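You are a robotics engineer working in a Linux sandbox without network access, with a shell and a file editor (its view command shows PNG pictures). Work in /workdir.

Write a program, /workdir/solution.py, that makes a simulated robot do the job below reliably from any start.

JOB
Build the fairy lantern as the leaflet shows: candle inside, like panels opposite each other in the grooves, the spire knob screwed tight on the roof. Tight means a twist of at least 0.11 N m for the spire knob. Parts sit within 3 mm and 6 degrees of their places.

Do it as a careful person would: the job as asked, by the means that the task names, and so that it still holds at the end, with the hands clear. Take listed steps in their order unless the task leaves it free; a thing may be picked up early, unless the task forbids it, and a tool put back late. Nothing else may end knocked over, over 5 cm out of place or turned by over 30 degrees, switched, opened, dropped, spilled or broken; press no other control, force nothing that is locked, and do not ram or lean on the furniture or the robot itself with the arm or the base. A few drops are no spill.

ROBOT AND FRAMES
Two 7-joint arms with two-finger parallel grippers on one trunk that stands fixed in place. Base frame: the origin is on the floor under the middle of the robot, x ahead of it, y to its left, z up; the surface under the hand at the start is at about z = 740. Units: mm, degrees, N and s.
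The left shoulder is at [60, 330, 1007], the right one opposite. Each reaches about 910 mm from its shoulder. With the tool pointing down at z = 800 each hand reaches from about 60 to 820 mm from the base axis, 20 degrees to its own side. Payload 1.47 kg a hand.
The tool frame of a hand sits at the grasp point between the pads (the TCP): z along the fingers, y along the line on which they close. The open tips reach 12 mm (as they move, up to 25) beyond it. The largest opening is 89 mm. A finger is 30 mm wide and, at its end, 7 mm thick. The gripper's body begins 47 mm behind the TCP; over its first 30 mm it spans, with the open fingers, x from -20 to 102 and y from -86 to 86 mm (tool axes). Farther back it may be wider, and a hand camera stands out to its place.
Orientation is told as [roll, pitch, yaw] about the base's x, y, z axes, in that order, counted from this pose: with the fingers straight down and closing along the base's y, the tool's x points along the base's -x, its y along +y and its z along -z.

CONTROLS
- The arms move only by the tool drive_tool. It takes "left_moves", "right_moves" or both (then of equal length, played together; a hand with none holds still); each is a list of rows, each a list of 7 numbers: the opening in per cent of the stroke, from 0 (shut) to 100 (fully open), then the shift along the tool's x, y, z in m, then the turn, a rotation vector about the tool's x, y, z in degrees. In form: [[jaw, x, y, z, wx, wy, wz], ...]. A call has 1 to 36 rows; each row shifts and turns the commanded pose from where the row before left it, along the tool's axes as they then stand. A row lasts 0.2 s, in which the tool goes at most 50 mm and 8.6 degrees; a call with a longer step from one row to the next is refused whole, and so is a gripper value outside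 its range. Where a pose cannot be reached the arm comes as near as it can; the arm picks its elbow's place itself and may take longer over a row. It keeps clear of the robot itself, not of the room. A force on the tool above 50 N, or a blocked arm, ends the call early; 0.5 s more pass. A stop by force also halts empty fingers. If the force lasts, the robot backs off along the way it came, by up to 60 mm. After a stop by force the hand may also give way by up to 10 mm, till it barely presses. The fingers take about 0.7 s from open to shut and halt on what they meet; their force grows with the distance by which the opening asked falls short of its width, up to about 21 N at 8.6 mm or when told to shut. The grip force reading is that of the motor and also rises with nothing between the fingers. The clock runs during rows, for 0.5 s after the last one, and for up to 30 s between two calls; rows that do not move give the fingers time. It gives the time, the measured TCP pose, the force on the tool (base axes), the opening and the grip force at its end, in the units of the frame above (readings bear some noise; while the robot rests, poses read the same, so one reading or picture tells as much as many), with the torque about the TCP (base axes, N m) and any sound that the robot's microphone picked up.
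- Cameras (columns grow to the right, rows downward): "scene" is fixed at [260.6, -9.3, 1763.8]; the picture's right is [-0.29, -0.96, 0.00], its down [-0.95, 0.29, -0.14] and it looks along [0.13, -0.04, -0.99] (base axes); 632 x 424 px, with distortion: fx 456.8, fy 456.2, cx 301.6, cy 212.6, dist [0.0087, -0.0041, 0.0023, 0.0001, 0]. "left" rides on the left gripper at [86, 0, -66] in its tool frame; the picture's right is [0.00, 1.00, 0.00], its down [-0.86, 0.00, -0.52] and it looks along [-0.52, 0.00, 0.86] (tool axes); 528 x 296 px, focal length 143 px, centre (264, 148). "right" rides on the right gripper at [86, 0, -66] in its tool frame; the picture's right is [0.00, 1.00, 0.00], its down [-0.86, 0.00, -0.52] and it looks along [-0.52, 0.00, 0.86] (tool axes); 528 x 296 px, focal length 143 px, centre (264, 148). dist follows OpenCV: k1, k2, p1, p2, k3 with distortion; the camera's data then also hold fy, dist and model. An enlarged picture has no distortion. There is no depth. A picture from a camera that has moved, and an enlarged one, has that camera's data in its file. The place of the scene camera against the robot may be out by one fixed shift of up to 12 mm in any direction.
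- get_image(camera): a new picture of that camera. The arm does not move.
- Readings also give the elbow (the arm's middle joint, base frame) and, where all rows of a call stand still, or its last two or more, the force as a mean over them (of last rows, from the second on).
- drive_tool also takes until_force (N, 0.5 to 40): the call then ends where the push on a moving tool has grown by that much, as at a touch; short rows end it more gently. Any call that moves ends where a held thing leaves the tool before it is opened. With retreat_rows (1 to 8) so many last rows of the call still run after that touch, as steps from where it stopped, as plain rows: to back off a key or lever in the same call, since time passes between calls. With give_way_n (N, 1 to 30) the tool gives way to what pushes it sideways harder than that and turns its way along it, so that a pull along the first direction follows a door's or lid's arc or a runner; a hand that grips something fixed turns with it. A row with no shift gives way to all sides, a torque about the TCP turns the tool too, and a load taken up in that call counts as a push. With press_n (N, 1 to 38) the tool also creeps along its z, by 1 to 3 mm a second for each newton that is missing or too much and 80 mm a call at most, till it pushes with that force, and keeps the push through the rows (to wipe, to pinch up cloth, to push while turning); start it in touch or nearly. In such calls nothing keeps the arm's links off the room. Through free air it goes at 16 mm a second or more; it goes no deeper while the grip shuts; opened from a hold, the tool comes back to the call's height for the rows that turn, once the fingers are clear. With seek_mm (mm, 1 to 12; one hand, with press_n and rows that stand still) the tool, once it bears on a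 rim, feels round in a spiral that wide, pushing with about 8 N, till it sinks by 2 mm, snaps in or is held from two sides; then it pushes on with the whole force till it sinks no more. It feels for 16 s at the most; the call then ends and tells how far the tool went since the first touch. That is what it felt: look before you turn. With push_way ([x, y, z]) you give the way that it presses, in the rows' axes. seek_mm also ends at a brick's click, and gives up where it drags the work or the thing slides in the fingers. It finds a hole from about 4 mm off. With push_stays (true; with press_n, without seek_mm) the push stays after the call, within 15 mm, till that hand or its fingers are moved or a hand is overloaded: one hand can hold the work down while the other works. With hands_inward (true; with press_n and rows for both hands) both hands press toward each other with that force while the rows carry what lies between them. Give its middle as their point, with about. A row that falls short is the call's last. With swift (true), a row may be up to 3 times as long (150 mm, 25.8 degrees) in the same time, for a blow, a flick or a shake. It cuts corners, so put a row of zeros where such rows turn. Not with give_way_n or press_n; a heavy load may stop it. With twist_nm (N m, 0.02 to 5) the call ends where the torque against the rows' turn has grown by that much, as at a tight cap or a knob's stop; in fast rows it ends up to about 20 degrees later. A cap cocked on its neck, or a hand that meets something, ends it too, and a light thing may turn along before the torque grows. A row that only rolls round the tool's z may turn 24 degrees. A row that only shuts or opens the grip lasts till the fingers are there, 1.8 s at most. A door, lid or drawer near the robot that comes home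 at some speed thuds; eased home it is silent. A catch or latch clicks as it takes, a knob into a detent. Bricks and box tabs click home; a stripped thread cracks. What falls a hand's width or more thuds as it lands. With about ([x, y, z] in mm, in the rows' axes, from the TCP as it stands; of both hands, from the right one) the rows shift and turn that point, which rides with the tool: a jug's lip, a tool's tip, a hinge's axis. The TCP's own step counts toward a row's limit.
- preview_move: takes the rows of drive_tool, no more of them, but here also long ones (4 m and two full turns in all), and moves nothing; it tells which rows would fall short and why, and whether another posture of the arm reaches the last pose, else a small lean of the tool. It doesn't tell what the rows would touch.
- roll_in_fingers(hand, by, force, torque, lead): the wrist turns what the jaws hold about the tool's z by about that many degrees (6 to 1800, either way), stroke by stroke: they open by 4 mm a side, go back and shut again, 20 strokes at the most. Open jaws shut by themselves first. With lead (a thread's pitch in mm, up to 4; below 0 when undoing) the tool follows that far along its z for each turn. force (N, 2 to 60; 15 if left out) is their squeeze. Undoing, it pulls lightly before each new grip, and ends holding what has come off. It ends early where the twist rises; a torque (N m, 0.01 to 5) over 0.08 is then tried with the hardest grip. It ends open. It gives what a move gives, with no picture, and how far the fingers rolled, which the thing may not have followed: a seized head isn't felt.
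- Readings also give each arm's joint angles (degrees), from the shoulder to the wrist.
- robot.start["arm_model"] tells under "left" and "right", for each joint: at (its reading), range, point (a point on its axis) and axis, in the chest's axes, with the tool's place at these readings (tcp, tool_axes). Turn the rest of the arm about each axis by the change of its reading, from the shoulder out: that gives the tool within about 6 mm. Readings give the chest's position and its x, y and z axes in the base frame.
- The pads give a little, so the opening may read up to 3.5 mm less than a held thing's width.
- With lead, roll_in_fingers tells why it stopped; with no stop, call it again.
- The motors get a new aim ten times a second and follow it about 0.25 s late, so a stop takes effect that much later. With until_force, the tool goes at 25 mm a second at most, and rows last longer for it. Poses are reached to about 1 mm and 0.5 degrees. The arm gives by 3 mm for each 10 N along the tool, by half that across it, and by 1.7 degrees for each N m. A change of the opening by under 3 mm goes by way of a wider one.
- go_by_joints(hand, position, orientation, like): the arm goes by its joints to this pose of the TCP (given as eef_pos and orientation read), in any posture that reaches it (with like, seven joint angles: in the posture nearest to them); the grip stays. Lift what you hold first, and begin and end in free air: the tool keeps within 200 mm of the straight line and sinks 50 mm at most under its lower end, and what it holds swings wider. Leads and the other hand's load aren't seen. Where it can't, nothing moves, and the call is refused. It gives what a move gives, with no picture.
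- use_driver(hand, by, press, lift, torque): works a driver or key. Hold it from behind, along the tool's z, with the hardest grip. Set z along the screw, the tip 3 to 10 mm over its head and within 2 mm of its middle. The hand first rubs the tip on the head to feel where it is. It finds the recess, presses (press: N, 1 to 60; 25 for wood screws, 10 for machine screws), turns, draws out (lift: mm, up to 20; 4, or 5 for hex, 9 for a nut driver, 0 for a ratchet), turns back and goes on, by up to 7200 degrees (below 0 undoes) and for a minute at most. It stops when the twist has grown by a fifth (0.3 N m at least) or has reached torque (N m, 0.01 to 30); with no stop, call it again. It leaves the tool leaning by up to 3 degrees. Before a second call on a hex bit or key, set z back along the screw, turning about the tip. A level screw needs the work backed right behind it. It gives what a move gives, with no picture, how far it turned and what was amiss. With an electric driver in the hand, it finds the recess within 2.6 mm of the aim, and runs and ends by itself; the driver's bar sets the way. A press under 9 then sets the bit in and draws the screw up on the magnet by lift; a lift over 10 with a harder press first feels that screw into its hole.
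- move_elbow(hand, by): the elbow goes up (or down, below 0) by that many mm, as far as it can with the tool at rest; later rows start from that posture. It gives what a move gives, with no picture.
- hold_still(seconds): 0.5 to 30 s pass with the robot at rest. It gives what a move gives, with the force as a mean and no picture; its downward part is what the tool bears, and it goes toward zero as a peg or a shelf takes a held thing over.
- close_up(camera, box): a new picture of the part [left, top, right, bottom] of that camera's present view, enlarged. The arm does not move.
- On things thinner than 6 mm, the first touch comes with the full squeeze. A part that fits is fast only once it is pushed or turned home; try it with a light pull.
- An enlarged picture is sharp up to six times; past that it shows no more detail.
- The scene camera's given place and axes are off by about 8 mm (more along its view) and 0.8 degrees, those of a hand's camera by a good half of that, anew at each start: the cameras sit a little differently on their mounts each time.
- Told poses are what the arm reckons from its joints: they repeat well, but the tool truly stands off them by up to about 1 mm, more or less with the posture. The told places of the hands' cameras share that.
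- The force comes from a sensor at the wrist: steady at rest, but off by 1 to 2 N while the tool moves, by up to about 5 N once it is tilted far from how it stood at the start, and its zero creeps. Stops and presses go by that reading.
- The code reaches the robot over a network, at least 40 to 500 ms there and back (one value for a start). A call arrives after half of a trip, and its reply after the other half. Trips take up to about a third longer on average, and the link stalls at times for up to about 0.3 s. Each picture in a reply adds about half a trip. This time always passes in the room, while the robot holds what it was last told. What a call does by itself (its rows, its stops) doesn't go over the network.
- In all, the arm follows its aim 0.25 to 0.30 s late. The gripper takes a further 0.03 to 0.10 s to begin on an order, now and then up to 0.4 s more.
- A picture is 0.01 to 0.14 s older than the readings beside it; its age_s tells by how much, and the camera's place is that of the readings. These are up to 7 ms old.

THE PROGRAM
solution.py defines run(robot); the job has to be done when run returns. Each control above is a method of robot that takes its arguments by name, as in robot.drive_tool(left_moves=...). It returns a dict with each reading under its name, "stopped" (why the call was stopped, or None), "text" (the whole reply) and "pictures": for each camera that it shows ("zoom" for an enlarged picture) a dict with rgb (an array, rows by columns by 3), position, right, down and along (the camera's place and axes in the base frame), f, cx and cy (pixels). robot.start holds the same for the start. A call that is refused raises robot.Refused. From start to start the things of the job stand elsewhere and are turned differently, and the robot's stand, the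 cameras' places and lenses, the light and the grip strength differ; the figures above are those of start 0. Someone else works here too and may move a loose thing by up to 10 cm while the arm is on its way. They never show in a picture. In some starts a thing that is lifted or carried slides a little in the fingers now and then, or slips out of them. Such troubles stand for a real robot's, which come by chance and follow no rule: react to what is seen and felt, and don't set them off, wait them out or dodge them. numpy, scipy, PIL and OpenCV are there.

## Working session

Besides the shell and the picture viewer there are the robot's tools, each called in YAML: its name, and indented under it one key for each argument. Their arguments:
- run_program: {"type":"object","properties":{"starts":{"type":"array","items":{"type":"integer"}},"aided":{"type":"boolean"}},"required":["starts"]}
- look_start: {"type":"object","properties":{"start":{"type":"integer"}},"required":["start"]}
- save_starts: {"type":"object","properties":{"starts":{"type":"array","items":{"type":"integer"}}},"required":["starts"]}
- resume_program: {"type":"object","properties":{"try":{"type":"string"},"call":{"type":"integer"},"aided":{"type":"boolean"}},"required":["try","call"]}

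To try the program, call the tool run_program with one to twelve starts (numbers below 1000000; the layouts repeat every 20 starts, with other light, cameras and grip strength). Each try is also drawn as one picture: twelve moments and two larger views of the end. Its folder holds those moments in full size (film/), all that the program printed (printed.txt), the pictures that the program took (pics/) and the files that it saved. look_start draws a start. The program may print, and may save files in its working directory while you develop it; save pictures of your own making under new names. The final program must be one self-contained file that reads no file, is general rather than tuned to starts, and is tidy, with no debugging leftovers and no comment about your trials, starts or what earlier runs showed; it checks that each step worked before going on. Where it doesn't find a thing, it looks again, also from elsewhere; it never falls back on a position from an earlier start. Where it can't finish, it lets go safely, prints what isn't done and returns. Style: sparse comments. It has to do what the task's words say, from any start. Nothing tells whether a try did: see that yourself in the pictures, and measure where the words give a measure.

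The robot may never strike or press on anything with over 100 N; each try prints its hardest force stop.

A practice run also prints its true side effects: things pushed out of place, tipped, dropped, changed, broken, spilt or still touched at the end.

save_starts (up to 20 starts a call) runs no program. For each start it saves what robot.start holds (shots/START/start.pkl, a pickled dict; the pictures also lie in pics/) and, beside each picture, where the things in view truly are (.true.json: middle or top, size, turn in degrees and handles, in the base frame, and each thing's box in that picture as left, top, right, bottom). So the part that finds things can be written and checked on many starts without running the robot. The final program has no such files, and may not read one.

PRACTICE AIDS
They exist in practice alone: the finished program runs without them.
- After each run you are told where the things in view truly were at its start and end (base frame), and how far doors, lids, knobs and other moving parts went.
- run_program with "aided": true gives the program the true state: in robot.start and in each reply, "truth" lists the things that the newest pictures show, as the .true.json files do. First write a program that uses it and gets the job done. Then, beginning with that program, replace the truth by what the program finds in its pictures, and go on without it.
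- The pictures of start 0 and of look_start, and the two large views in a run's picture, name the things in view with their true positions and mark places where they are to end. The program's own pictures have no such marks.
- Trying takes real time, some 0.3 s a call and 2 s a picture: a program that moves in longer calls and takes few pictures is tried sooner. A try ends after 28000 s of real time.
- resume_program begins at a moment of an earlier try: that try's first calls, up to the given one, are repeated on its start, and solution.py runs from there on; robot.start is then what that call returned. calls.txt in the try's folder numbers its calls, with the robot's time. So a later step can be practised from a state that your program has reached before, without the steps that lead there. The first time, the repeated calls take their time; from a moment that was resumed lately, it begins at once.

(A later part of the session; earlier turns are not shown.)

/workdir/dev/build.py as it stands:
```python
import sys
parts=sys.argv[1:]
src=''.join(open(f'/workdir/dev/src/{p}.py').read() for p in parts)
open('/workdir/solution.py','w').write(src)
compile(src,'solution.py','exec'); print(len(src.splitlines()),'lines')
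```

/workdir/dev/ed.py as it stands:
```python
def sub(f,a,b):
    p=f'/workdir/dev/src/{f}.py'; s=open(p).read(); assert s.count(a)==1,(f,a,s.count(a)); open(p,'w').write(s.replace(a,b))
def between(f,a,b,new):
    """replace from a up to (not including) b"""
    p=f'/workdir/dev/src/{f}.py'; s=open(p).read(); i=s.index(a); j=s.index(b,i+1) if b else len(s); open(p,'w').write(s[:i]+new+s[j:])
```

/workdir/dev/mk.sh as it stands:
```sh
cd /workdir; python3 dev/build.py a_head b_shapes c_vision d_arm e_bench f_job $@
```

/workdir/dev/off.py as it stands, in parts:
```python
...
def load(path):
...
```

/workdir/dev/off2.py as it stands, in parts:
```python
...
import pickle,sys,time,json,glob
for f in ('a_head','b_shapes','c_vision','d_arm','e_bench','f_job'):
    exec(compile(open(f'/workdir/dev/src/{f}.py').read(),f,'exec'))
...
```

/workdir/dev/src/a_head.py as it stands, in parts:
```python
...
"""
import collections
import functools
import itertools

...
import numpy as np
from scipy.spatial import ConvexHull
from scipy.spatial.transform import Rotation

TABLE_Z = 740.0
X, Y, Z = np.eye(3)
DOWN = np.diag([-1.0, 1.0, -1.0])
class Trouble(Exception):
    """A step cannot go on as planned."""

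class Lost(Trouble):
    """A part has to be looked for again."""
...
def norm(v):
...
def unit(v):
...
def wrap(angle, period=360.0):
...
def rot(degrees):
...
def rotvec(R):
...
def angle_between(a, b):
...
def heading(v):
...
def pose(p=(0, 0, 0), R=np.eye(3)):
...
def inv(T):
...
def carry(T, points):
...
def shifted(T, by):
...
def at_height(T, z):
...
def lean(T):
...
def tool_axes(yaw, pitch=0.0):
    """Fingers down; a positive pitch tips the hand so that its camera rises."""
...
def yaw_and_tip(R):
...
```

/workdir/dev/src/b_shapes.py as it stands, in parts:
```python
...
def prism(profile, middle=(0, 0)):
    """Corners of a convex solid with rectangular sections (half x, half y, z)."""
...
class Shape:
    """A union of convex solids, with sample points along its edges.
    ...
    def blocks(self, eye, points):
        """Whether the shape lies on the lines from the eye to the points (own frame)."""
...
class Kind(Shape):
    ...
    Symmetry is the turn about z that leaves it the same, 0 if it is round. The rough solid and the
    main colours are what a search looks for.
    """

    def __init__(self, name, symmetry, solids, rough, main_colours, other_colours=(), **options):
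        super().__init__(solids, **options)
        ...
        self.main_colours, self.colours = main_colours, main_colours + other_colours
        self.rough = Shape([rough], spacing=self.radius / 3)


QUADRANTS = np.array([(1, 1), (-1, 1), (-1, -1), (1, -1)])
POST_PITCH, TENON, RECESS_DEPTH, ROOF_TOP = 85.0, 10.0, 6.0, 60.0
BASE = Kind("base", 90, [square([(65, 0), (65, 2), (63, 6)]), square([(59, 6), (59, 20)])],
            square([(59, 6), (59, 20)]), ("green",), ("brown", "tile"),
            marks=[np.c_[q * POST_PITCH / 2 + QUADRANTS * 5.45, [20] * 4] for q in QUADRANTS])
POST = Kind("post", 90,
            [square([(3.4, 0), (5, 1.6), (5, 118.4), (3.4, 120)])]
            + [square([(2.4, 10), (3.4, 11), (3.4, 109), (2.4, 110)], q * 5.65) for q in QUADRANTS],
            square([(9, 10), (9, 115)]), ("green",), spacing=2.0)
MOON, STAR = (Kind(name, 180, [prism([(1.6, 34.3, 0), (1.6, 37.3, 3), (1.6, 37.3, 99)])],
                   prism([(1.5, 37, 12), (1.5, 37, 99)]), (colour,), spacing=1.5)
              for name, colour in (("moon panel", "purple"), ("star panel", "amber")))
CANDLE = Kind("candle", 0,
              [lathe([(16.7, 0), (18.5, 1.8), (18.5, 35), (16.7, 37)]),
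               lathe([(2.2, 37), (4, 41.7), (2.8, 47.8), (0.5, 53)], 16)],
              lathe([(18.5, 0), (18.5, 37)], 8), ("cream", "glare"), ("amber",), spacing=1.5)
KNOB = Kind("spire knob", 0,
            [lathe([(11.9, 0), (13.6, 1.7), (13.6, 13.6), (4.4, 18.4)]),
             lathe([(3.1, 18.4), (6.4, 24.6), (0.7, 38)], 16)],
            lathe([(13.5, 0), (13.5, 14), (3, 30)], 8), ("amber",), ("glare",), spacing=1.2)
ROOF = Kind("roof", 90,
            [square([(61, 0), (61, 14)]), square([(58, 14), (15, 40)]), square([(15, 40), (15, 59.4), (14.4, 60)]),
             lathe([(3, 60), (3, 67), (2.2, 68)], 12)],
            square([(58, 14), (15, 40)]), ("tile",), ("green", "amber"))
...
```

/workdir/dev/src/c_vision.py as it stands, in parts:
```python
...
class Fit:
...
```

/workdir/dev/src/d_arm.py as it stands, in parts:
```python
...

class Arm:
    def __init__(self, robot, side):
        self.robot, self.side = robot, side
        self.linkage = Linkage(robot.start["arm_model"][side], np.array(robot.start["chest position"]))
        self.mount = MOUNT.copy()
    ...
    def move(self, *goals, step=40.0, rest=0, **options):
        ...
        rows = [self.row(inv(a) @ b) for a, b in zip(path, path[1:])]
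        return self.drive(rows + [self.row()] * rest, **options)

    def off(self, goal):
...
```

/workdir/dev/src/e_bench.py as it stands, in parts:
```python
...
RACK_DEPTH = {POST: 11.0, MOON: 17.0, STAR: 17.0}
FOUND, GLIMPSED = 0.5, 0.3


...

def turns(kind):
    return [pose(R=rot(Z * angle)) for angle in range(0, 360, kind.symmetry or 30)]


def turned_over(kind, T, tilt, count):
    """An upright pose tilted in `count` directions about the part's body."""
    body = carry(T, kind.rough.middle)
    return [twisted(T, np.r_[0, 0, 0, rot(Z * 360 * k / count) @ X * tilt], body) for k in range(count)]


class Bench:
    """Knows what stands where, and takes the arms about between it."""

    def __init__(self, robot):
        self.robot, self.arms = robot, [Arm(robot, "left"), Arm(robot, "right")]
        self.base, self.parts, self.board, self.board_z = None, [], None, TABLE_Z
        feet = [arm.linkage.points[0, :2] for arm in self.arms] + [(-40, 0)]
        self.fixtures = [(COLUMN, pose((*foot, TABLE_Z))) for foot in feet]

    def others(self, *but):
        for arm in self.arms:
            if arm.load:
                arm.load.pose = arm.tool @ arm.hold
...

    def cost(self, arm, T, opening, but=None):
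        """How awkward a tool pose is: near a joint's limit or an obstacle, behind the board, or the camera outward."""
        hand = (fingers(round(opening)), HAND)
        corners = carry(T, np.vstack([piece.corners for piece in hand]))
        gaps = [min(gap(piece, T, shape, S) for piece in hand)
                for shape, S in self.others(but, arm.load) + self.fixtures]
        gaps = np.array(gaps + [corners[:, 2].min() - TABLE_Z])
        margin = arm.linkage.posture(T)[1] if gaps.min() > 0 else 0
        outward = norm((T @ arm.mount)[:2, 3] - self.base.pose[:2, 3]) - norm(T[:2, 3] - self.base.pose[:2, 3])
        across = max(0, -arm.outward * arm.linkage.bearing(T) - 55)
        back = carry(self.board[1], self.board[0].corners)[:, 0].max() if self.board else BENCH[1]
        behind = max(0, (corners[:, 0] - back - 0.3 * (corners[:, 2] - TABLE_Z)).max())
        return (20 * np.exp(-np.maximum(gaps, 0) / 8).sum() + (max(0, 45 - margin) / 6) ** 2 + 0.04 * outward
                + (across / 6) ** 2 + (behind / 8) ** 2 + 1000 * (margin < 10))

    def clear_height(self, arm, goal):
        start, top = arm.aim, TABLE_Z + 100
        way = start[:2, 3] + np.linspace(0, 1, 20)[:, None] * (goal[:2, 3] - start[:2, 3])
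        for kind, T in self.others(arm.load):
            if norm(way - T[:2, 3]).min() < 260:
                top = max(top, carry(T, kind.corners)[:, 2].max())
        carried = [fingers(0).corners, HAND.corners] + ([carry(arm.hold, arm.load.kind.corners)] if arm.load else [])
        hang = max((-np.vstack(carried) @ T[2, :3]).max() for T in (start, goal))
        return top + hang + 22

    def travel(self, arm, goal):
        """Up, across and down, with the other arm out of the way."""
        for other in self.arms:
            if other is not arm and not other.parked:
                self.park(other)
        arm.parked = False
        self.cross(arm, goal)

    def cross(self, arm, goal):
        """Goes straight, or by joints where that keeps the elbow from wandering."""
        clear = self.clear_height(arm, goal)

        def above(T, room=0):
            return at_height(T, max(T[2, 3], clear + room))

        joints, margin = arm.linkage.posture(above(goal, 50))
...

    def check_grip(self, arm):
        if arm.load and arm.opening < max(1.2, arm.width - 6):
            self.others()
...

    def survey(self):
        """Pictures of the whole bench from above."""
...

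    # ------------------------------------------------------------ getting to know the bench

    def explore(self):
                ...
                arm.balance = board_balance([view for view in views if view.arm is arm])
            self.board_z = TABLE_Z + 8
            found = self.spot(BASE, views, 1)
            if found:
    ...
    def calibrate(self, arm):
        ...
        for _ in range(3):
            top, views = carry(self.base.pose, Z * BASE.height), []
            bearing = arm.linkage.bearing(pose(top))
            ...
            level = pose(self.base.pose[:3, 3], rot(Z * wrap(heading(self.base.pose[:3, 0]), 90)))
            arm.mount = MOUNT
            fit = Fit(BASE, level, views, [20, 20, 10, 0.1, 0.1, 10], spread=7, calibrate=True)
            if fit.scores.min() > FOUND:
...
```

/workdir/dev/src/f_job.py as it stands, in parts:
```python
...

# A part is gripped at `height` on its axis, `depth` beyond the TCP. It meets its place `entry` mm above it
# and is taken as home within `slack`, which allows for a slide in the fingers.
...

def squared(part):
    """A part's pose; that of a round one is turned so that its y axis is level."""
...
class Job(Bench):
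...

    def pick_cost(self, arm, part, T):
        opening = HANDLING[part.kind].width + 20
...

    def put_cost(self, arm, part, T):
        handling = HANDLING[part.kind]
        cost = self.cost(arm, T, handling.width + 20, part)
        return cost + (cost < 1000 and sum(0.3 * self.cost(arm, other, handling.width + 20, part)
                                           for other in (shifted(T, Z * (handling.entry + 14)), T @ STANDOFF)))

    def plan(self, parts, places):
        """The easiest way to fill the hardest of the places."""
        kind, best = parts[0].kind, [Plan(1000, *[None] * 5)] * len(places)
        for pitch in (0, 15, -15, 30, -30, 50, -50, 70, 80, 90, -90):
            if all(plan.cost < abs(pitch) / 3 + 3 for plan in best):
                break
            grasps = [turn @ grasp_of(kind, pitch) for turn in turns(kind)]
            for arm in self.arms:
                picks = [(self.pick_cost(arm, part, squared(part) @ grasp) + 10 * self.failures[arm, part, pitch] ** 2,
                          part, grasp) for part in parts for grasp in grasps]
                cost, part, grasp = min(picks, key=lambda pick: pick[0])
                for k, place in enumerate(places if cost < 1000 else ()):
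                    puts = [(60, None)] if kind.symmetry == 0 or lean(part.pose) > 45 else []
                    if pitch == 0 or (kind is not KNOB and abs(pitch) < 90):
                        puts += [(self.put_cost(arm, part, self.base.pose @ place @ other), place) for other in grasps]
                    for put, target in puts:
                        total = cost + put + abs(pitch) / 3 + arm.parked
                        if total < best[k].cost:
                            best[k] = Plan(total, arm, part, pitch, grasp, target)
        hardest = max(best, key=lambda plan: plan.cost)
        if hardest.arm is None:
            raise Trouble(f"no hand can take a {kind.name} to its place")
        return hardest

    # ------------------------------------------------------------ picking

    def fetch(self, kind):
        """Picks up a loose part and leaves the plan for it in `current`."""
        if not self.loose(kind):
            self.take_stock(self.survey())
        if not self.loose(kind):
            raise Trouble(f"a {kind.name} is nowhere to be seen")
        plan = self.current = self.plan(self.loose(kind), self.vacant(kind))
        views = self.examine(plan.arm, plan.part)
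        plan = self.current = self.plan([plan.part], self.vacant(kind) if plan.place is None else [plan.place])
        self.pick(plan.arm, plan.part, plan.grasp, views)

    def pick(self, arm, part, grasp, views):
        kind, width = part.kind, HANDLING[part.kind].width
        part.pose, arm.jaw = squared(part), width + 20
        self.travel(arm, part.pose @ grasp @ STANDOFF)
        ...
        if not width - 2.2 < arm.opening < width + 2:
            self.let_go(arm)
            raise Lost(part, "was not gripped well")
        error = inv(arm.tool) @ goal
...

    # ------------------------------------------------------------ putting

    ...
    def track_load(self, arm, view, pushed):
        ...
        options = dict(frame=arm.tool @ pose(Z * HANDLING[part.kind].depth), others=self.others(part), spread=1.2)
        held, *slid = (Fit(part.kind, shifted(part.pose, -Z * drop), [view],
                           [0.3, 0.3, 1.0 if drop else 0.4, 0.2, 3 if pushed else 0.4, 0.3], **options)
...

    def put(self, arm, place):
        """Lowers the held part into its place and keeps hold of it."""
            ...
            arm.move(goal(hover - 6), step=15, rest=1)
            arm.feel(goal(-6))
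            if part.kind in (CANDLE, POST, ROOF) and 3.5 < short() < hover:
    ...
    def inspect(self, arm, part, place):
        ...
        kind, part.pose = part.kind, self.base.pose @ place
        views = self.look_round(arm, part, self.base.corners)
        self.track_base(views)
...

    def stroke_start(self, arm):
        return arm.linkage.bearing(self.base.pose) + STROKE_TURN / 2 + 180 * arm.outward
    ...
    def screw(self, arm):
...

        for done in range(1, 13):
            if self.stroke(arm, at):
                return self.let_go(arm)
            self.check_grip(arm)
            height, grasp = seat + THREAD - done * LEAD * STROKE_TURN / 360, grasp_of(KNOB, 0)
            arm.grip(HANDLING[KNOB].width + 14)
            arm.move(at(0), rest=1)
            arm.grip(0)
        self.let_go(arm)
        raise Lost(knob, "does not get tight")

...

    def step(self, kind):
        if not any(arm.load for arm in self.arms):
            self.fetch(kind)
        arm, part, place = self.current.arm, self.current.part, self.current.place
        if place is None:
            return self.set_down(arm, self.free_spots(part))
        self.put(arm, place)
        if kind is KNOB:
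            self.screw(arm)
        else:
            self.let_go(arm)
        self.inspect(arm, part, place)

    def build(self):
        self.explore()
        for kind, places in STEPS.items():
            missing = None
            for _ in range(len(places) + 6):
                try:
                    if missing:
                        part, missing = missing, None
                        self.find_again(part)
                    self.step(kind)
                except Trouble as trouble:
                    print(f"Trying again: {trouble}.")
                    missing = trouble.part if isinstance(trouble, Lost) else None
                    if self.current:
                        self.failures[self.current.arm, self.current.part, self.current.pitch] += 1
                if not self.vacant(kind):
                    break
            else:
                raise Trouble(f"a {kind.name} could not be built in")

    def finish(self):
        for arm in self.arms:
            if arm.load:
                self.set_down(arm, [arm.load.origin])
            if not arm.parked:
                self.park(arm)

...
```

View /tmp/m1.png

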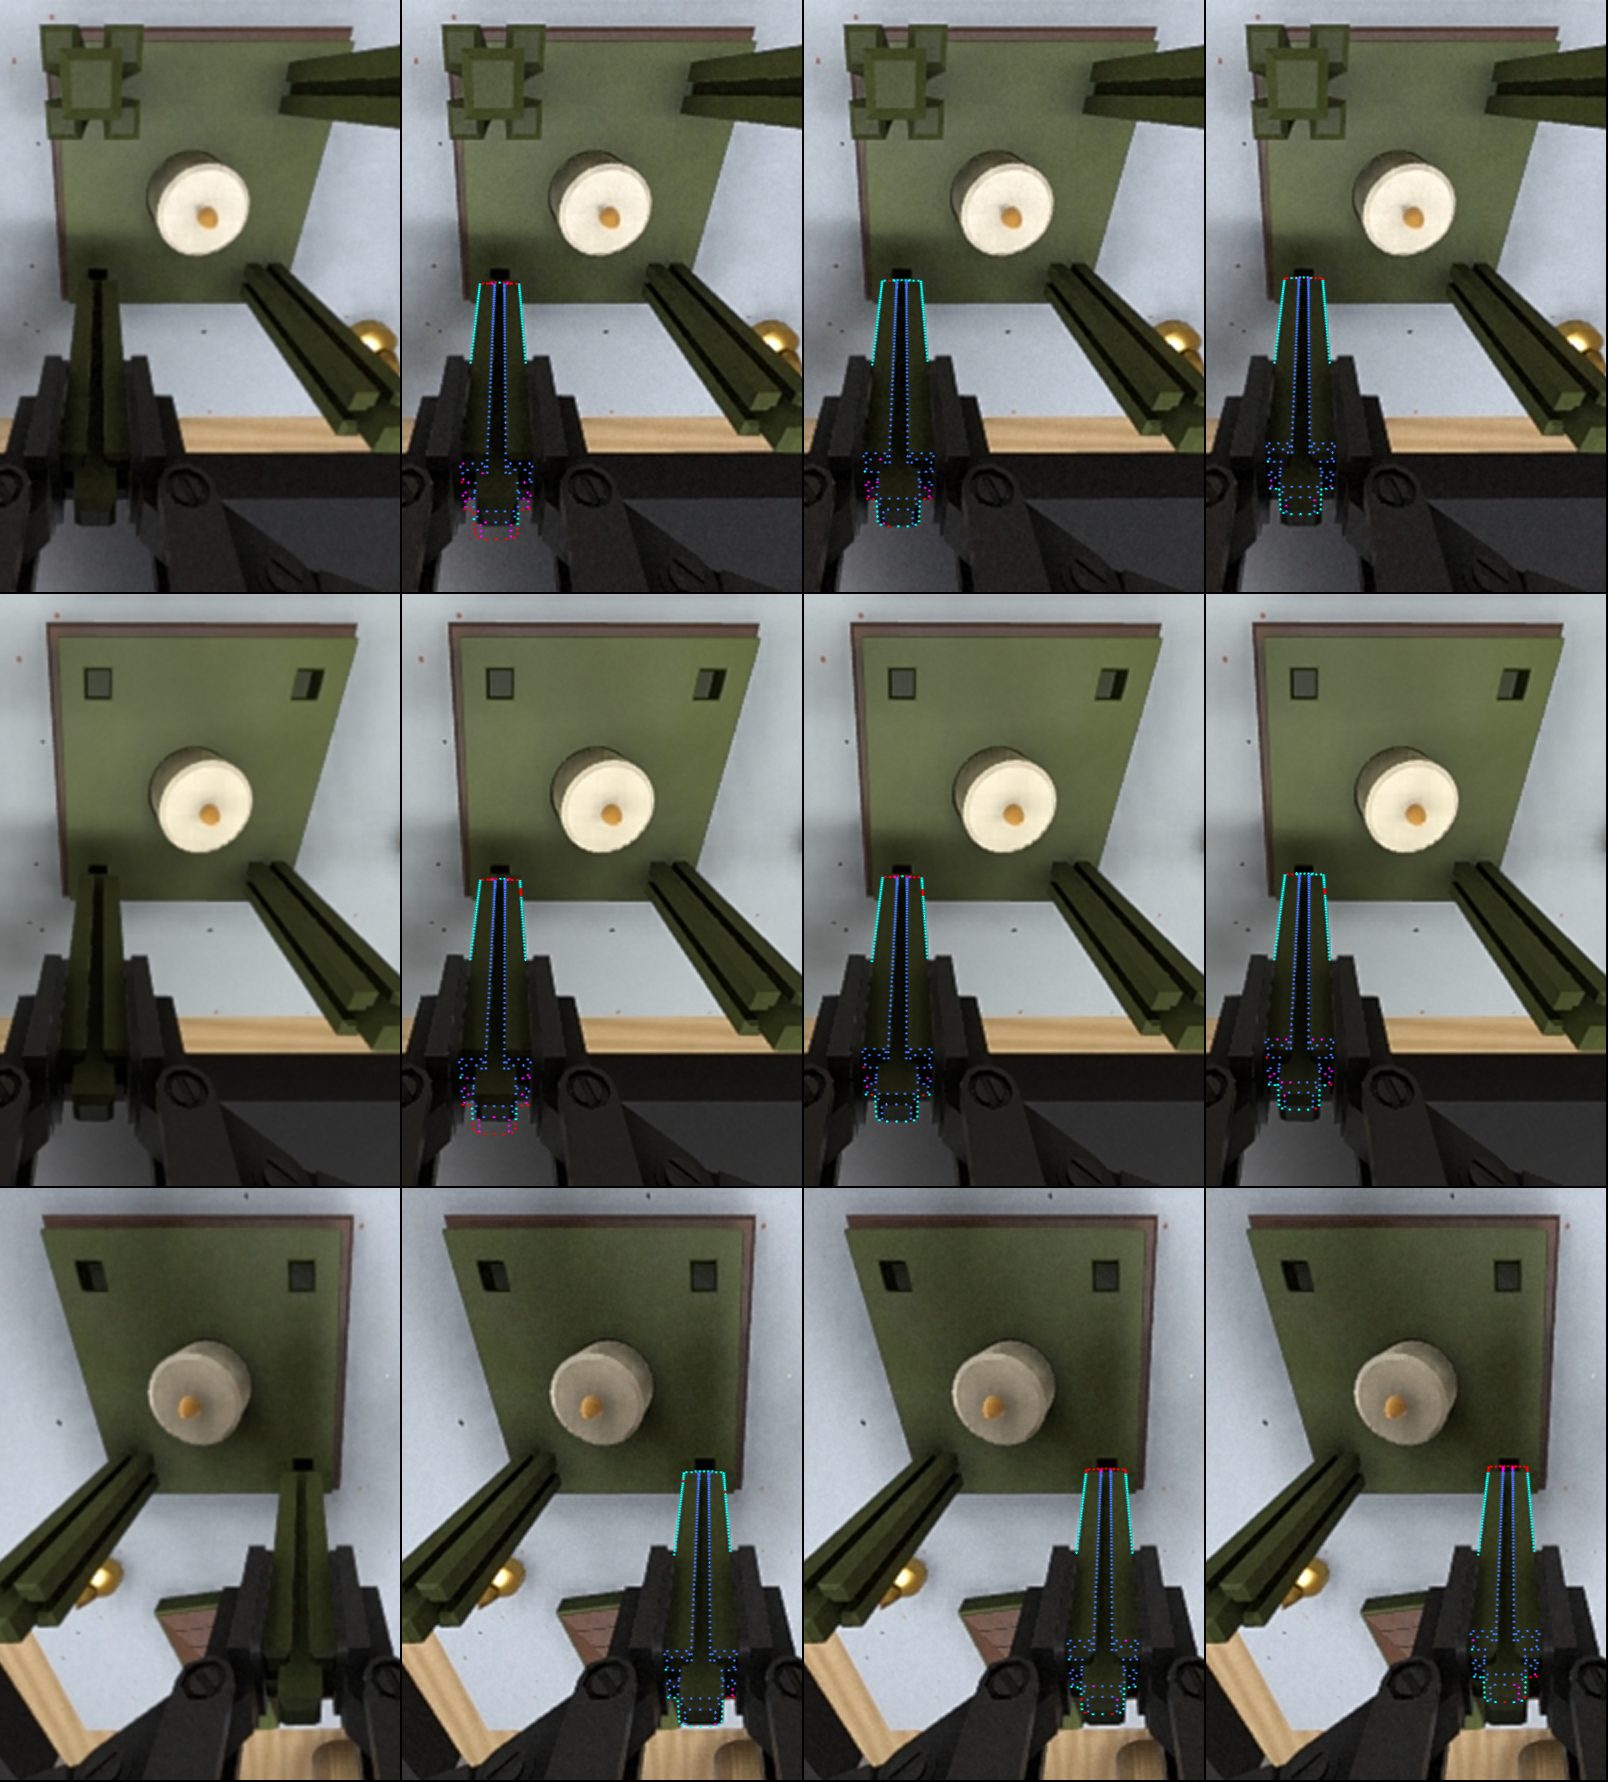

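```bash
cd /workdir; cp -r dev/src dev/src_v14; cat > /tmp/e1.py <<'E'
exec(open('/workdir/dev/ed.py').read())
# ---- head
sub('a_head','''class Lost(Trouble):''','''class OutOfReach(Trouble):
    """An arm does not get to a pose."""


class Lost(Trouble):''')
sub('a_head','TABLE_Z = 740.0\n','TABLE_Z, BOARD_THICKNESS = 740.0, 11.0\n')
# ---- shapes
sub('b_shapes','''    main colours are what a search looks for.
    """

    def __init__(self, name, symmetry, solids, rough, main_colours, other_colours=(), **options):''','''    main colours are what a search looks for. Cut-outs are points (y, z) that tell which way up it is.
    """

    def __init__(self, name, symmetry, solids, rough, main_colours, other_colours=(), cutouts=(), **options):''')
sub('b_shapes','''        self.rough = Shape([rough], spacing=self.radius / 3)
''','''        self.rough = Shape([rough], spacing=self.radius / 3)
        self.cutouts = np.array([(0, side * y, z) for y, z in cutouts for side in (-1, 1)])
        self.flip = pose(Z * self.height, rot(X * 180))
''')
sub('b_shapes','''(colour,), spacing=1.5)
              for name, colour in (("moon panel", "purple"), ("star panel", "amber")))''','''(colour,), cutouts=cutouts, spacing=1.5)
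              for name, colour, cutouts in (("moon panel", "purple", ((3, 36), (8, 37), (14, 41))),
                                            ("star panel", "amber", ((0, 65), (9, 37), (14, 56)))))''')
# ---- arm
sub('d_arm','''        return self.drive(rows + [self.row()] * rest, **options)
''','''        stopped = self.drive(rows + [self.row()] * rest, **options)
        if self.off(self.aim) > 12:
            self.aim = self.tool
        return stopped
''')
sub('d_arm','''class Arm:
    def __init__(self, robot, side):''','''class Arm:
    """`aim` is the commanded pose of the tool, `hold` the pose of its load in the tool's frame."""

    def __init__(self, robot, side):''')
# ---- bench
between('e_bench','def turns(kind):','def turned_over','''def turns(kind):
    """The turns that leave a part as it is."""
    round_z = [pose(R=rot(Z * angle)) for angle in range(0, 360, kind.symmetry or 30)]
    return round_z + [kind.flip @ turn for turn in round_z if kind is POST]


def resting(kind, R, z):
    return pose(Z * (z - (kind.corners @ R[2]).min()), R)


def right_way_up(kind, T, views):
    """A post is the same either way up; a fallen panel shows which is its foot by its cut-outs."""
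    def solid(S):
        points = carry(S, kind.cutouts)
        return sum(sample(view.map(kind.colours), view.project(points)).sum() for view in views)

    if kind is POST:
        return min(T, T @ kind.flip, key=lean)
    return min(T, T @ kind.flip, key=solid) if len(kind.cutouts) and lean(T) > 30 else T


''')
sub('e_bench','''    def others(self, *but):''','''    def partner(self, arm):
        return self.arms[arm is self.arms[0]]

    def others(self, *but):''')
between('e_bench','    def cost(self, arm','    def check_grip','''    def cost(self, arm, T, opening, but=None):
        """How awkward a tool pose is: near a joint's limit, an obstacle or the other arm, or behind the board."""
        hand = (fingers(round(opening)), HAND)
        corners = carry(T, np.vstack([piece.corners for piece in hand]))
        if corners[:, 2].min() < TABLE_Z:
            return NEVER
        gaps = [min(gap(piece, T, shape, S) for piece in hand)
                for shape, S in self.others(but, arm.load) + self.fixtures]
        gaps = np.array(gaps + [corners[:, 2].min() - TABLE_Z])
        margin = arm.linkage.posture(T)[1] if gaps.min() > 0 else 0
        if margin < 5:
            return NEVER
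        other = self.partner(arm)
        parked = np.linspace(other.linkage.points[0], self.parking(other)[:3, 3], 12)
        room = norm((carry(T, [(0, 0, 0), (0, 0, -250)])[:, None] - parked)[..., :2]).min()
        outward = norm((T @ arm.mount)[:2, 3] - self.base.pose[:2, 3]) - norm(T[:2, 3] - self.base.pose[:2, 3])
        across = -arm.outward * arm.linkage.bearing(T) - 55
        back = carry(self.board[1], self.board[0].corners)[:, 0].max() if self.board else BENCH[1]
        behind = (corners[:, 0] - back - 0.3 * (corners[:, 2] - TABLE_Z)).max()
        excess = np.maximum(0, [(45 - margin) / 6, (200 - room) / 3.5, across / 6, behind / 8])
        return 20 * np.exp(-gaps / 8).sum() + excess @ excess + 0.04 * outward

    def clear_heights(self, arm, way, floor, reach):
        """For each pose, the height at which the hand and its load pass over what stands within reach of them."""
        carried = [fingers(round(arm.width) if arm.load else 0).point, HAND.point]
        if arm.load:
            carried.append(carry(arm.hold, arm.load.kind.point[::5]))
        points = np.array([carry(at_height(T, 0), np.vstack(carried)) for T in way])
        top = np.full(points.shape[:2], floor)
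        self.others()
        for part in self.parts:
            if part is not arm.load:
                may_move = part.place is None and part.kind not in (BASE, *RACK_DEPTH)
                radius = norm((part.corners - part.middle)[:, :2]).max() + max(reach, 110 * may_move)
                near = norm((points - part.middle)[..., :2]) < radius
                top[near] = np.maximum(top[near], part.corners[:, 2].max())
        return (top - points[..., 2]).max(1) + 25

    def low_way(self, arm, way):
        """Carries a load no higher than it has to go."""
        all_known = len(self.parts) > sum(NUMBERS.values())
        heights = self.clear_heights(arm, way, self.board_z + (20 if all_known else POST.height), 30)
        heights = maximum_filter1d(heights, 3)
        heights[[0, -1]] = np.maximum(heights[[0, -1]], (way[0][2, 3], way[-1][2, 3]))
        heights = np.minimum(np.maximum.accumulate(heights), np.maximum.accumulate(heights[::-1])[::-1])
        return list(map(at_height, way, heights))

    def travel(self, arm, goal):
        """Up, across and down, with the other arm out of the way."""
        if not self.partner(arm).parked:
            self.park(self.partner(arm))
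        self.cross(arm, goal)

    def cross(self, arm, goal):
        """Goes straight, or by joints where that keeps the elbow from wandering."""
        def way():
            return [arm.aim] + arm.line(arm.aim, goal, arm.joints, 25)[0]

        def above(T, room=0):
            return at_height(T, max(T[2, 3], clear + room))

        arm.parked, clear = False, self.clear_heights(arm, way(), TABLE_Z + 100, 200).max()
        joints, margin = arm.linkage.posture(above(goal, 50))
        far = not arm.load and margin > 10 and np.abs(joints - arm.joints).max() > 70
        for by_joints in (far, not far):
            try:
                if by_joints:
                    if arm.aim[2, 3] < clear + 49:
                        arm.move(above(arm.aim, 50))
                    arm.swing(above(goal, 50))
                    stopped = arm.move(goal, rest=2)
                elif arm.load:
                    stopped = arm.move(*self.low_way(arm, way()), goal, rest=2, step=30)
                else:
                    stopped = arm.move(above(arm.aim), above(goal), goal, rest=2, step=45)
            except self.robot.Refused:
                continue
            self.check_grip(arm)
            if not stopped and arm.off(goal) < 8:
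                return
            arm.aim = arm.tool
        raise OutOfReach(f"the {arm.side} arm does not reach its goal")

''')
sub('e_bench','arm.opening < max(1.2, arm.width - 6)','arm.opening < max(arm.jaw + 1.2, arm.width - 6)')
sub('e_bench','FOUND, GLIMPSED = 0.5, 0.3\n','SURE, FOUND, GLIMPSED = 0.72, 0.5, 0.3\nNEVER = 1000.0\n')
sub('a_head','from scipy.spatial import ConvexHull','from scipy.ndimage import maximum_filter1d\nfrom scipy.spatial import ConvexHull')
between('e_bench','    def survey(self):','    # ------------------------------------------------------------ getting to know','''    def pictures(self, arm, viewpoints, points, margin=20.0):
        """Yields a view of the points from each viewpoint that the arm gets to."""
        if not arm.load:
            arm.jaw = STROKE
        for T in viewpoints:
            if arm.linkage.posture(T)[1] >= 5:
                with contextlib.suppress(OutOfReach):
                    self.travel(arm, T)
                    yield arm.look(points, margin)

    def survey(self):
        """Pictures of the whole bench from above."""
        return [view for arm in self.arms for x, y in STATIONS[arm.side]
                for view in self.pictures(arm, [arm.aiming_at(np.array([x, y, TABLE_Z]), 430, 90, 30)],
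                                          prism([(330, 200, TABLE_Z)], (450, y - 20)), 0)]

    def look_round(self, arm, part, points, count=2, distance=270.0):
        """Views of the points from viewpoints that show a part from different sides."""
        options, others = [], self.others(part, arm.load)
        outline = carry(part.pose, part.kind.rough.point)
        for yaw, pitch in itertools.product(range(15, 360, 30), (0, 30, -15)):
            T = arm.aiming_at(part.middle, distance, yaw, pitch)
            eye, hidden = (T @ arm.mount)[:3, 3], np.zeros(len(outline), bool)
            for shape, S in others:
                hidden |= shape.blocks(carry(inv(S), eye), carry(inv(S), outline))
            turn = abs(wrap(yaw - yaw_and_tip(arm.aim)[0]))
            cost = self.cost(arm, T, STROKE) + 20 * hidden.mean() + 0.01 * turn + 12 * bool(pitch)
            options.append((cost, eye - part.middle, T))
        chosen = []
        for cost, side, T in sorted(options, key=lambda option: option[0]):
            if cost < NEVER and all(angle_between(side, earlier) > 28 for earlier, _ in chosen):
                chosen.append((side, T))
        views = list(itertools.islice(self.pictures(arm, [T for _, T in chosen[:count + 2]], points), count))
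        if not views:
            raise Trouble(f"a {part.kind.name} cannot be seen from near")
        return views

    def rests(self, kind, fallen):
        """The poses in which a loose part may rest, apart from where."""
        levels = [self.board_z + 2 * (kind in RACK_DEPTH)] + [TABLE_Z] * (kind.symmetry == 0)
        if kind.symmetry == 0:
            attitudes = [np.eye(3)] + [rot(Z * yaw) @ rot(X * 90) for yaw in range(0, 360, 60)]
        else:
            attitudes = [rot(Z * yaw) for yaw in range(0, kind.symmetry, 30 if kind is POST else 10)]
        if fallen:
            levels = [TABLE_Z, self.board_z, self.board_z + 10, self.board_z + BASE.height]
            edges = {POST: [np.eye(3)], ROOF: [np.eye(3), rot(Z * 45)]}.get(kind, [np.eye(3), rot(X * 90)])
            attitudes += [rot(Z * yaw) @ rot(Y * tilt) @ edge for edge in edges if kind.symmetry
                          for tilt in (20, 40, 60, 75, 90) for yaw in range(0, 360 if tilt < 90 else 180, 15)]
        return [resting(kind, R, z) for R in attitudes for z in levels]

    def recognise(self, kind, guess, views, but=None):
        """The best fit of a loose part near a guess, which may have it turned wrongly."""
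        views = [view for view in views if view.shows(carry(guess, kind.rough.corners)).mean() > 0.4] or views
        options, others = self.setting(kind, but, guess), []
        freedom = [10, 10, 10, 15, 15, 15] if lean(guess) > 8 else [10, 10, 5, 4, 4, 15]
        if kind.symmetry == 0:
            upright = pose(carry(guess, kind.rough.middle) - kind.rough.middle)
            others = [upright, *turned_over(kind, upright, 35, 6), *turned_over(kind, upright, 90, 10)]
            freedom = [10, 10, 10, 20, 20, 1e-3]
        elif kind is POST:
            others = [guess @ pose(R=rot(Z * yaw)) for yaw in (22, 45, 68)]
        fit = best_fit(kind, [guess], views, freedom, **options)
        if others and fit.score < SURE:
            fit = best_fit(kind, [fit.pose, *others], views, freedom, **options)
        fit.pose = right_way_up(kind, fit.pose, views)
        return fit

    def spot(self, kind, views, count, region=BENCH, lost=None, guesses=()):
        """The poses of up to `count` parts of a kind that are not known yet, best first."""
        known = self.setting(kind, lost, np.eye(4))["others"]
        fallen = lost not in (None, self.base)
        candidates = [T for _, T in search(kind, views, self.rests(kind, fallen), region)
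                      if all(shape.distance(carry(inv(S) @ T, [kind.rough.middle]))[0] > 6 for shape, S in known)]
        fits = [self.recognise(kind, T, views, lost) for T in [*guesses, *candidates[:count + 2 + 4 * fallen]]]
        ranked = sorted(((fit.score, fit.pose) for fit in fits if fit.score > FOUND), key=lambda entry: -entry[0])
        return [T for _, T in apart(ranked, kind, 15)[:count]]

    def take_stock(self, views):
        for kind, number in NUMBERS.items():
            missing = number - sum(part.kind is kind for part in self.parts)
            if missing:
                self.parts += [Part(kind, T) for T in self.spot(kind, views, missing)]

    def examine(self, arm, part):
        """Measures a loose part from near; returns the views."""
        views = self.look_round(arm, part, part.corners)
        fit = self.recognise(part.kind, part.pose, views, part)
        if fit.scores.min() < FOUND:
            raise Lost(part, "is not where it was")
        part.pose = fit.pose
        return views

    def find_again(self, part, guesses=()):
        """Looks round where a part was, then over the whole bench."""
        (x, y), before = part.middle[:2], part.pose
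        arm = min(self.arms, key=lambda arm: abs(y - 0.8 * arm.linkage.points[0, 1]) + 400 * bool(arm.load))
        part.pose = pose((x, y, self.board_z), rot(Z * heading(before[:3, 0])))
        views = self.look_round(arm, part, prism([(150, 150, self.board_z + 20)], (x, y)), count=3, distance=330)
        found = self.spot(part.kind, views, 1, (x - 190, x + 190, y - 190, y + 190), part, guesses)
        found = found or self.spot(part.kind, self.survey(), 1, lost=part)
        if not found:
            if part is not self.base:
                self.parts.remove(part)
            raise Trouble(f"a {part.kind.name} is nowhere to be seen")
        part.pose = found[0]
        if part is self.base:
            part.pose = max((found[0] @ turn for turn in turns(BASE)), key=lambda T: T[:3, 0] @ before[:3, 0])

''')
sub('a_head','import collections\n','import collections\nimport contextlib\n')
sub('e_bench','''            self.board_z = TABLE_Z + 8
''','')
sub('e_bench','None, [], None, TABLE_Z','None, [], None, TABLE_Z + BOARD_THICKNESS')
between('e_bench','            top, views = carry(self.base.pose, Z * BASE.height), []','            arm.mount = MOUNT\n            self.find_again','''            top, viewpoints = carry(self.base.pose, Z * BASE.height), []
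            for turn, pitch, distance, aside in ((45, 0, 220, 0), (135, 0, 200, 110), (135, 0, 200, -110),
                                                 (130, 0, 85, 0), (130, 30, 140, 0), (230, 30, 140, 0),
                                                 (225, 0, 220, 0), (310, 0, 85, 0)):
                R = tool_axes(arm.linkage.bearing(pose(top)) + arm.outward * turn, pitch)
                viewpoints.append(pose(top + R @ (0, aside, -distance), R))
            views = list(self.pictures(arm, viewpoints, self.base.corners))
            level = pose(self.base.pose[:3, 3], rot(Z * wrap(heading(self.base.pose[:3, 0]), 90)))
            arm.mount = MOUNT
            fit = Fit(BASE, level, views, [20, 20, 10, 0.1, 0.1, 10], spread=7, calibrate=True)
            if abs(fit.pose[2, 3] - self.board_z) < 4:
                arm.mount = MOUNT
                fit = Fit(BASE, at_height(fit.pose, self.board_z), views, [20, 20, 0.2, 0.1, 0.1, 10], spread=7,
                          calibrate=True)
            if fit.scores.min() > FOUND:
                self.base.pose = fit.pose
                return
''')
# ---- job
between('f_job','# A part is gripped at','def squared','''# A part is gripped at `height` on its axis, `depth` beyond the TCP, and built in with the hand pitched by up to
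# `pitch`. It meets its place `entry` mm above it and is taken as home within `slack`, as it may have slid.
Handling = collections.namedtuple("Handling", "height depth width pitch entry slack")
HANDLING = {
    CANDLE: Handling(22, 14, 37, 80, RECESS_DEPTH, 10),
    POST: Handling(88, 10, 18, 30, TENON, 6),
    MOON: Handling(84, 10, 3.2, 30, 110, 20),
    STAR: Handling(84, 10, 3.2, 30, 110, 20),
    ROOF: Handling(50, 16, 30, 30, TENON, 6),
    KNOB: Handling(7.5, 19, 27, 0, 8, 12),
}
STANDOFF = pose(-Z * 70)
THREAD, LEAD, STROKE_TURN = 6.0, 1.0, 300
TIGHT, TIGHT_ENOUGH = 0.16, 0.13

# A plan that is not direct first gets a better grip on the part.
Plan = collections.namedtuple("Plan", "cost arm part grip grasp place direct")


class Grip:
    """A way to take a part, with the tool's poses in the part's frame.

    The fingers go `extra` mm deeper unless they meet what the part lies on, and close to `jaw`.
    """

    def __init__(self, kind, grasp, pitch, width, extra=0.0, jaw=0.0):
        self.grasps = [turn @ grasp for turn in turns(kind)]
        self.cost, self.width, self.extra, self.jaw = abs(pitch) / 3, width, extra, jaw
        self.opening = width + (12 if extra else 20)
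        self.direct = abs(pitch) <= HANDLING[kind].pitch and not extra
        self.relay = kind.symmetry == 0 or extra > 0


def grasp_of(kind, pitch=0):
    """The usual grasp; the finger tips stay above what the part is to stand on."""
    handling, R = HANDLING[kind], tool_axes(90 if kind.symmetry else 0, pitch)
    sin, cos = abs(R[2, 0]), abs(R[2, 2])
    hang = 18 * sin + (tip_reach(handling.width) - handling.depth) * cos + 1.5
    return pose(Z * max(handling.height, hang + RECESS_DEPTH * (kind is CANDLE)) - handling.depth * R[:, 2], R)


@functools.lru_cache(None)
def grips(kind):
    """Easiest first. A fallen post or panel is taken near its foot, a flat panel gently by its edges."""
    width, across = HANDLING[kind].width, kind.corners[:, 1].max()
    ways = [Grip(kind, grasp_of(kind, pitch), pitch, width) for pitch in (0, 15, -15, 30, -30, 50, -50, 70, -70, 80, 90, -90)]
    if kind in RACK_DEPTH:
        for pitch in (-65, -90, -115, -135):
            R, depth = tool_axes(90, pitch), tip_reach(width) + max(0, across - 10)
            ways.append(Grip(kind, pose(Z * 28 - depth * R[:, 2], R), 90 + abs(pitch + 90), width, extra=12))
    if kind in (MOON, STAR):
        R, width = tool_axes(0, -90), 2 * across
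        ways.append(Grip(kind, pose(Z * 30 - tip_reach(width) * R[:, 2], R), 140, width, extra=10, jaw=width - 5))
    return sorted((way for way in ways if way.direct or way.relay), key=lambda way: way.cost)


''')
between('f_job','    def pick_cost(self','    def put_cost','''    def pick_cost(self, arm, part, grip, T):
        cost = self.cost(arm, shifted(T, Z * 2), grip.opening, part) + 40 * abs(T[2, 1]) * (not grip.extra)
        return cost + (cost < NEVER and 0.3 * self.cost(arm, T @ STANDOFF, grip.opening, part))

''')
sub('f_job','return cost + (cost < 1000 and sum(0.3','return cost + (cost < NEVER and sum(0.3')
between('f_job','    def plan(self, parts, places):','    # ------------------------------------------------------------ putting','''    def plan(self, parts, places):
        """The easiest way to fill the hardest of the places."""
        kind, best = parts[0].kind, [Plan(NEVER, *[None] * 6)] * len(places)
        for grip in grips(kind):
            if all(plan.cost < grip.cost + 3 for plan in best):
                break
            for arm in self.arms:
                picks = [(self.pick_cost(arm, part, grip, squared(part) @ grasp) + self.failures[arm, part]
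                          + 2 * self.failures[arm, part, grip], part, grasp) for part in parts for grasp in grip.grasps]
                cost, part, grasp = min(picks, key=lambda pick: pick[0])
                for k, place in enumerate(places if cost < NEVER else ()):
                    puts = [(60, False)] * grip.relay + [
                        (self.put_cost(arm, part, self.base.pose @ place @ other), True)
                        for other in grip.grasps if grip.direct]
                    put, direct = min(puts)
                    total = cost + put + grip.cost + arm.parked
                    if total < best[k].cost:
                        best[k] = Plan(total, arm, part, grip, grasp, place, direct)
        hardest = max(best, key=lambda plan: plan.cost)
        if hardest.arm is None:
            raise Trouble(f"no hand can take a {kind.name} to its place")
        return hardest

    # ------------------------------------------------------------ picking

    def fetch(self, kind):
        """Takes hold of a loose part and leaves the plan for it in `current`."""
        if not self.loose(kind):
            self.take_stock(self.survey())
        if not self.loose(kind):
            raise Trouble(f"a {kind.name} is nowhere to be seen")
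        plan = self.current = self.plan(self.loose(kind), self.vacant(kind))
        views = self.examine(plan.arm, plan.part)
        plan = self.current = self.plan([plan.part], [plan.place])
        arm, part = plan.arm, plan.part
        part.pose, arm.jaw = squared(part), plan.grip.opening
        self.travel(arm, part.pose @ plan.grasp @ STANDOFF)
        fit = Fit(kind, part.pose, views + [arm.look(part.corners)], [2, 2, 2, 2, 2, 2 if kind.symmetry else 1e-3],
                  spread=1.5, **self.setting(kind, part, part.pose))
        if fit.scores[-1] < GLIMPSED:
            raise Lost(part, "is not where it was")
        part.pose = part.origin = fit.pose
        self.seize(arm, part, fit.pose, plan.grip, plan.grasp)
        if not self.on_stud(part):
            arm.move(shifted(arm.aim, 30 * (part.pose[:3, 2] if lean(part.pose) < 8 else Z)), step=8)
            self.check_grip(arm)

    def seize(self, arm, part, T, grip, grasp):
        """Closes in on a part that has the pose T, and grips it."""
        goal = T @ grasp
        arm.move(goal @ pose(-Z * 60))
        if arm.feel(goal @ pose(Z * grip.extra), force=4 if grip.extra else 6):
            if not grip.extra or (inv(goal) @ arm.aim)[2, 3] < -2:
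                arm.move(arm.aim @ STANDOFF, step=15)
                raise Lost(part, "was in the fingers' way")
            arm.move(arm.aim @ pose(Z * (tip_reach(grip.opening) - tip_reach(grip.width))))
        arm.grip(grip.jaw)
        if not grip.width - 3 < arm.opening < grip.width + 2:
            self.let_go(arm)
            raise Lost(part, "was not gripped well")
        error = inv(arm.tool) @ goal
        arm.load, arm.width = part, arm.opening
        arm.hold = pose(error[:3, 3] * (1, 0, 1), rot(rotvec(error) * Y)) @ inv(grasp)

    def let_go(self, arm):
        self.others()
        arm.load = None
        arm.grip(min(STROKE, arm.opening + 20))
        arm.move(arm.aim @ STANDOFF, step=15)

    def meetings(self, giver, taker, grip):
        """Ways to hold a part above the base with both hands leaning alike, each to its own side."""
        part, given = giver.load, inv(giver.hold)
        for grasp, yaw, roll in itertools.product(grip.grasps, (0, -30, 30), (90, -90)):
            if norm(grasp[:3, 3] - given[:3, 3]) > 55:
                down, side = unit(grasp[:3, 2] + given[:3, 2]), unit(grasp[:3, 2] - given[:3, 2])
                R = (rot(Z * (yaw + 90 - 90 * giver.outward)) @ DOWN
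                     @ np.array([np.cross(side, down), side, down]))
                T = pose(carry(self.base.pose, Z * 215) - R @ part.kind.middle, R)
                aside = T @ grasp @ pose(-Z * 120, rot(Z * roll))
                cost = self.cost(giver, T @ given, giver.width) - 20 * aside[2, 0] + sum(
                    self.cost(taker, S, grip.opening, part) for S in (aside, T @ grasp))
                yield cost, T, grasp, aside

    def hand_over(self, giver):
        """Has the other hand take the part in the usual way."""
        part, taker, grip = giver.load, self.partner(giver), grips(giver.load.kind)[0]
        _, T, grasp, aside = min(self.meetings(giver, taker, grip), key=lambda meeting: meeting[0])
        self.travel(giver, T @ inv(giver.hold))
        taker.jaw = grip.opening
        self.cross(taker, aside)
        views = [taker.look(part.corners)]
        taker.move(T @ grasp @ STANDOFF, step=15, rest=2)
        views.append(taker.look(part.corners))
        hand = [(shape, giver.tool) for shape in (fingers(round(giver.width)), HAND)]
        fit = best_fit(part.kind, [giver.tool @ giver.hold], views, [4, 4, 4, 6, 6, 6], others=hand)
        if fit.score < GLIMPSED:
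            raise Trouble(f"a {part.kind.name} is not seen in the hand")
        self.seize(taker, part, fit.pose, grip, grasp)
        self.let_go(giver)
        giver.move(giver.aim @ STANDOFF)
        self.current = self.current._replace(arm=taker, grip=grip, direct=True)

''')
between('f_job','        held, *slid = (Fit(','    def put(self','''        fits = [Fit(part.kind, shifted(part.pose, -Z * drop), [view],
                    [0.3, 0.3, 1.0 if drop else 0.4, 0.2, 3 if pushed else 0.4, 0.3], **options)
                for drop in range(0, 19, 3)]
        scores = np.array([fit.score for fit in fits])
        least_slide = np.argmax(scores >= scores.max() - 0.18 * np.ptp(scores))
        arm.hold = inv(arm.tool) @ fits[least_slide].pose

''')
sub('f_job','arm.feel(goal(-6))','arm.feel(goal(-12))')
sub('f_job','views = self.look_round(arm, part, self.base.corners)','views = self.look_round(arm, part, np.vstack([part.corners, self.base.corners]))')
sub('f_job','''    def stroke_start(self''','''    def on_stud(self, part):
        return part.kind is KNOB and misplacement(KNOB, part.pose, self.base.pose @ STEPS[KNOB][0])[0] < THREAD + 3

    def stroke_start(self''')
between('f_job','        for done in range(1, 13):','        self.let_go(arm)\n        raise Lost(knob','''        for done in range(1, 13):
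            if arm.off(at(0)) > 10:
                arm.grip(HANDLING[KNOB].width + 14)
                arm.move(at(0), rest=1)
                arm.grip(0)
            if self.stroke(arm, at):
                return self.let_go(arm)
            self.check_grip(arm)
            height, grasp = seat + THREAD - done * LEAD * STROKE_TURN / 360, grasp_of(KNOB)
''')
between('f_job','    def step(self, kind):','    def finish(self)','''    def step(self, kind):
        if not any(arm.load for arm in self.arms):
            self.fetch(kind)
        if not self.current.direct:
            if kind.symmetry == 0:
                return self.set_down(self.current.arm, self.free_spots(self.current.part))
            self.hand_over(self.current.arm)
        arm, part, place = self.current.arm, self.current.part, self.current.place
        if not self.on_stud(part):
            self.put(arm, place)
        if kind is KNOB:
            self.screw(arm)
        else:
            self.let_go(arm)
        self.inspect(arm, part, place)

    def build(self):
        self.explore()
        for kind, places in STEPS.items():
            lost = None
            for _ in range(len(places) + 7):
                try:
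                    part, lost = lost, None
                    if part and not any(arm.load is part for arm in self.arms):
                        self.find_again(part, [self.base.pose @ self.current.place] * (part is not self.base))
                    self.step(kind)
                except Trouble as trouble:
                    print(f"Trying again: {trouble}.")
                    lost = trouble.part if isinstance(trouble, Lost) else None
                    if self.current:
                        _, arm, part, grip, *_ = self.current
                        for key in (arm, part), (arm, part, grip):
                            self.failures[key] = 3 * self.failures[key] + 3
                if not self.vacant(kind):
                    break
            else:
                raise Trouble(f"a {kind.name} could not be built in")

''')
E
python3 /tmp/e1.py && sh dev/mk.sh && python3 - <<'E'
exec(open('/workdir/dev/off2.py').read())
for k in (POST,MOON,CANDLE,KNOB,ROOF): print(k.name,[(round(g.cost),g.direct,g.relay,round(g.width)) for g in grips(k)])
E
```

```text
1439 lines
post [(0, True, False, 18), (5, True, False, 18), (5, True, False, 18), (10, True, False, 18), (10, True, False, 18), (30, False, True, 18), (38, False, True, 18), (38, False, True, 18), (45, False, True, 18)]
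moon panel [(0, True, False, 3), (5, True, False, 3), (5, True, False, 3), (10, True, False, 3), (10, True, False, 3), (30, False, True, 3), (38, False, True, 3), (38, False, True, 3), (45, False, True, 3), (47, False, True, 75)]
candle [(0, True, True, 37), (5, True, True, 37), (5, True, True, 37), (10, True, True, 37), (10, True, True, 37), (17, True, True, 37), (17, True, True, 37), (23, True, True, 37), (23, True, True, 37), (27, True, True, 37), (30, False, True, 37), (30, False, True, 37)]
spire knob [(0, True, True, 27), (5, False, True, 27), (5, False, True, 27), (10, False, True, 27), (10, False, True, 27), (17, False, True, 27), (17, False, True, 27), (23, False, True, 27), (23, False, True, 27), (27, False, True, 27), (30, False, True, 27), (30, False, True, 27)]
roof [(0, True, False, 30), (5, True, False, 30), (5, True, False, 30), (10, True, False, 30), (10, True, False, 30)]
```

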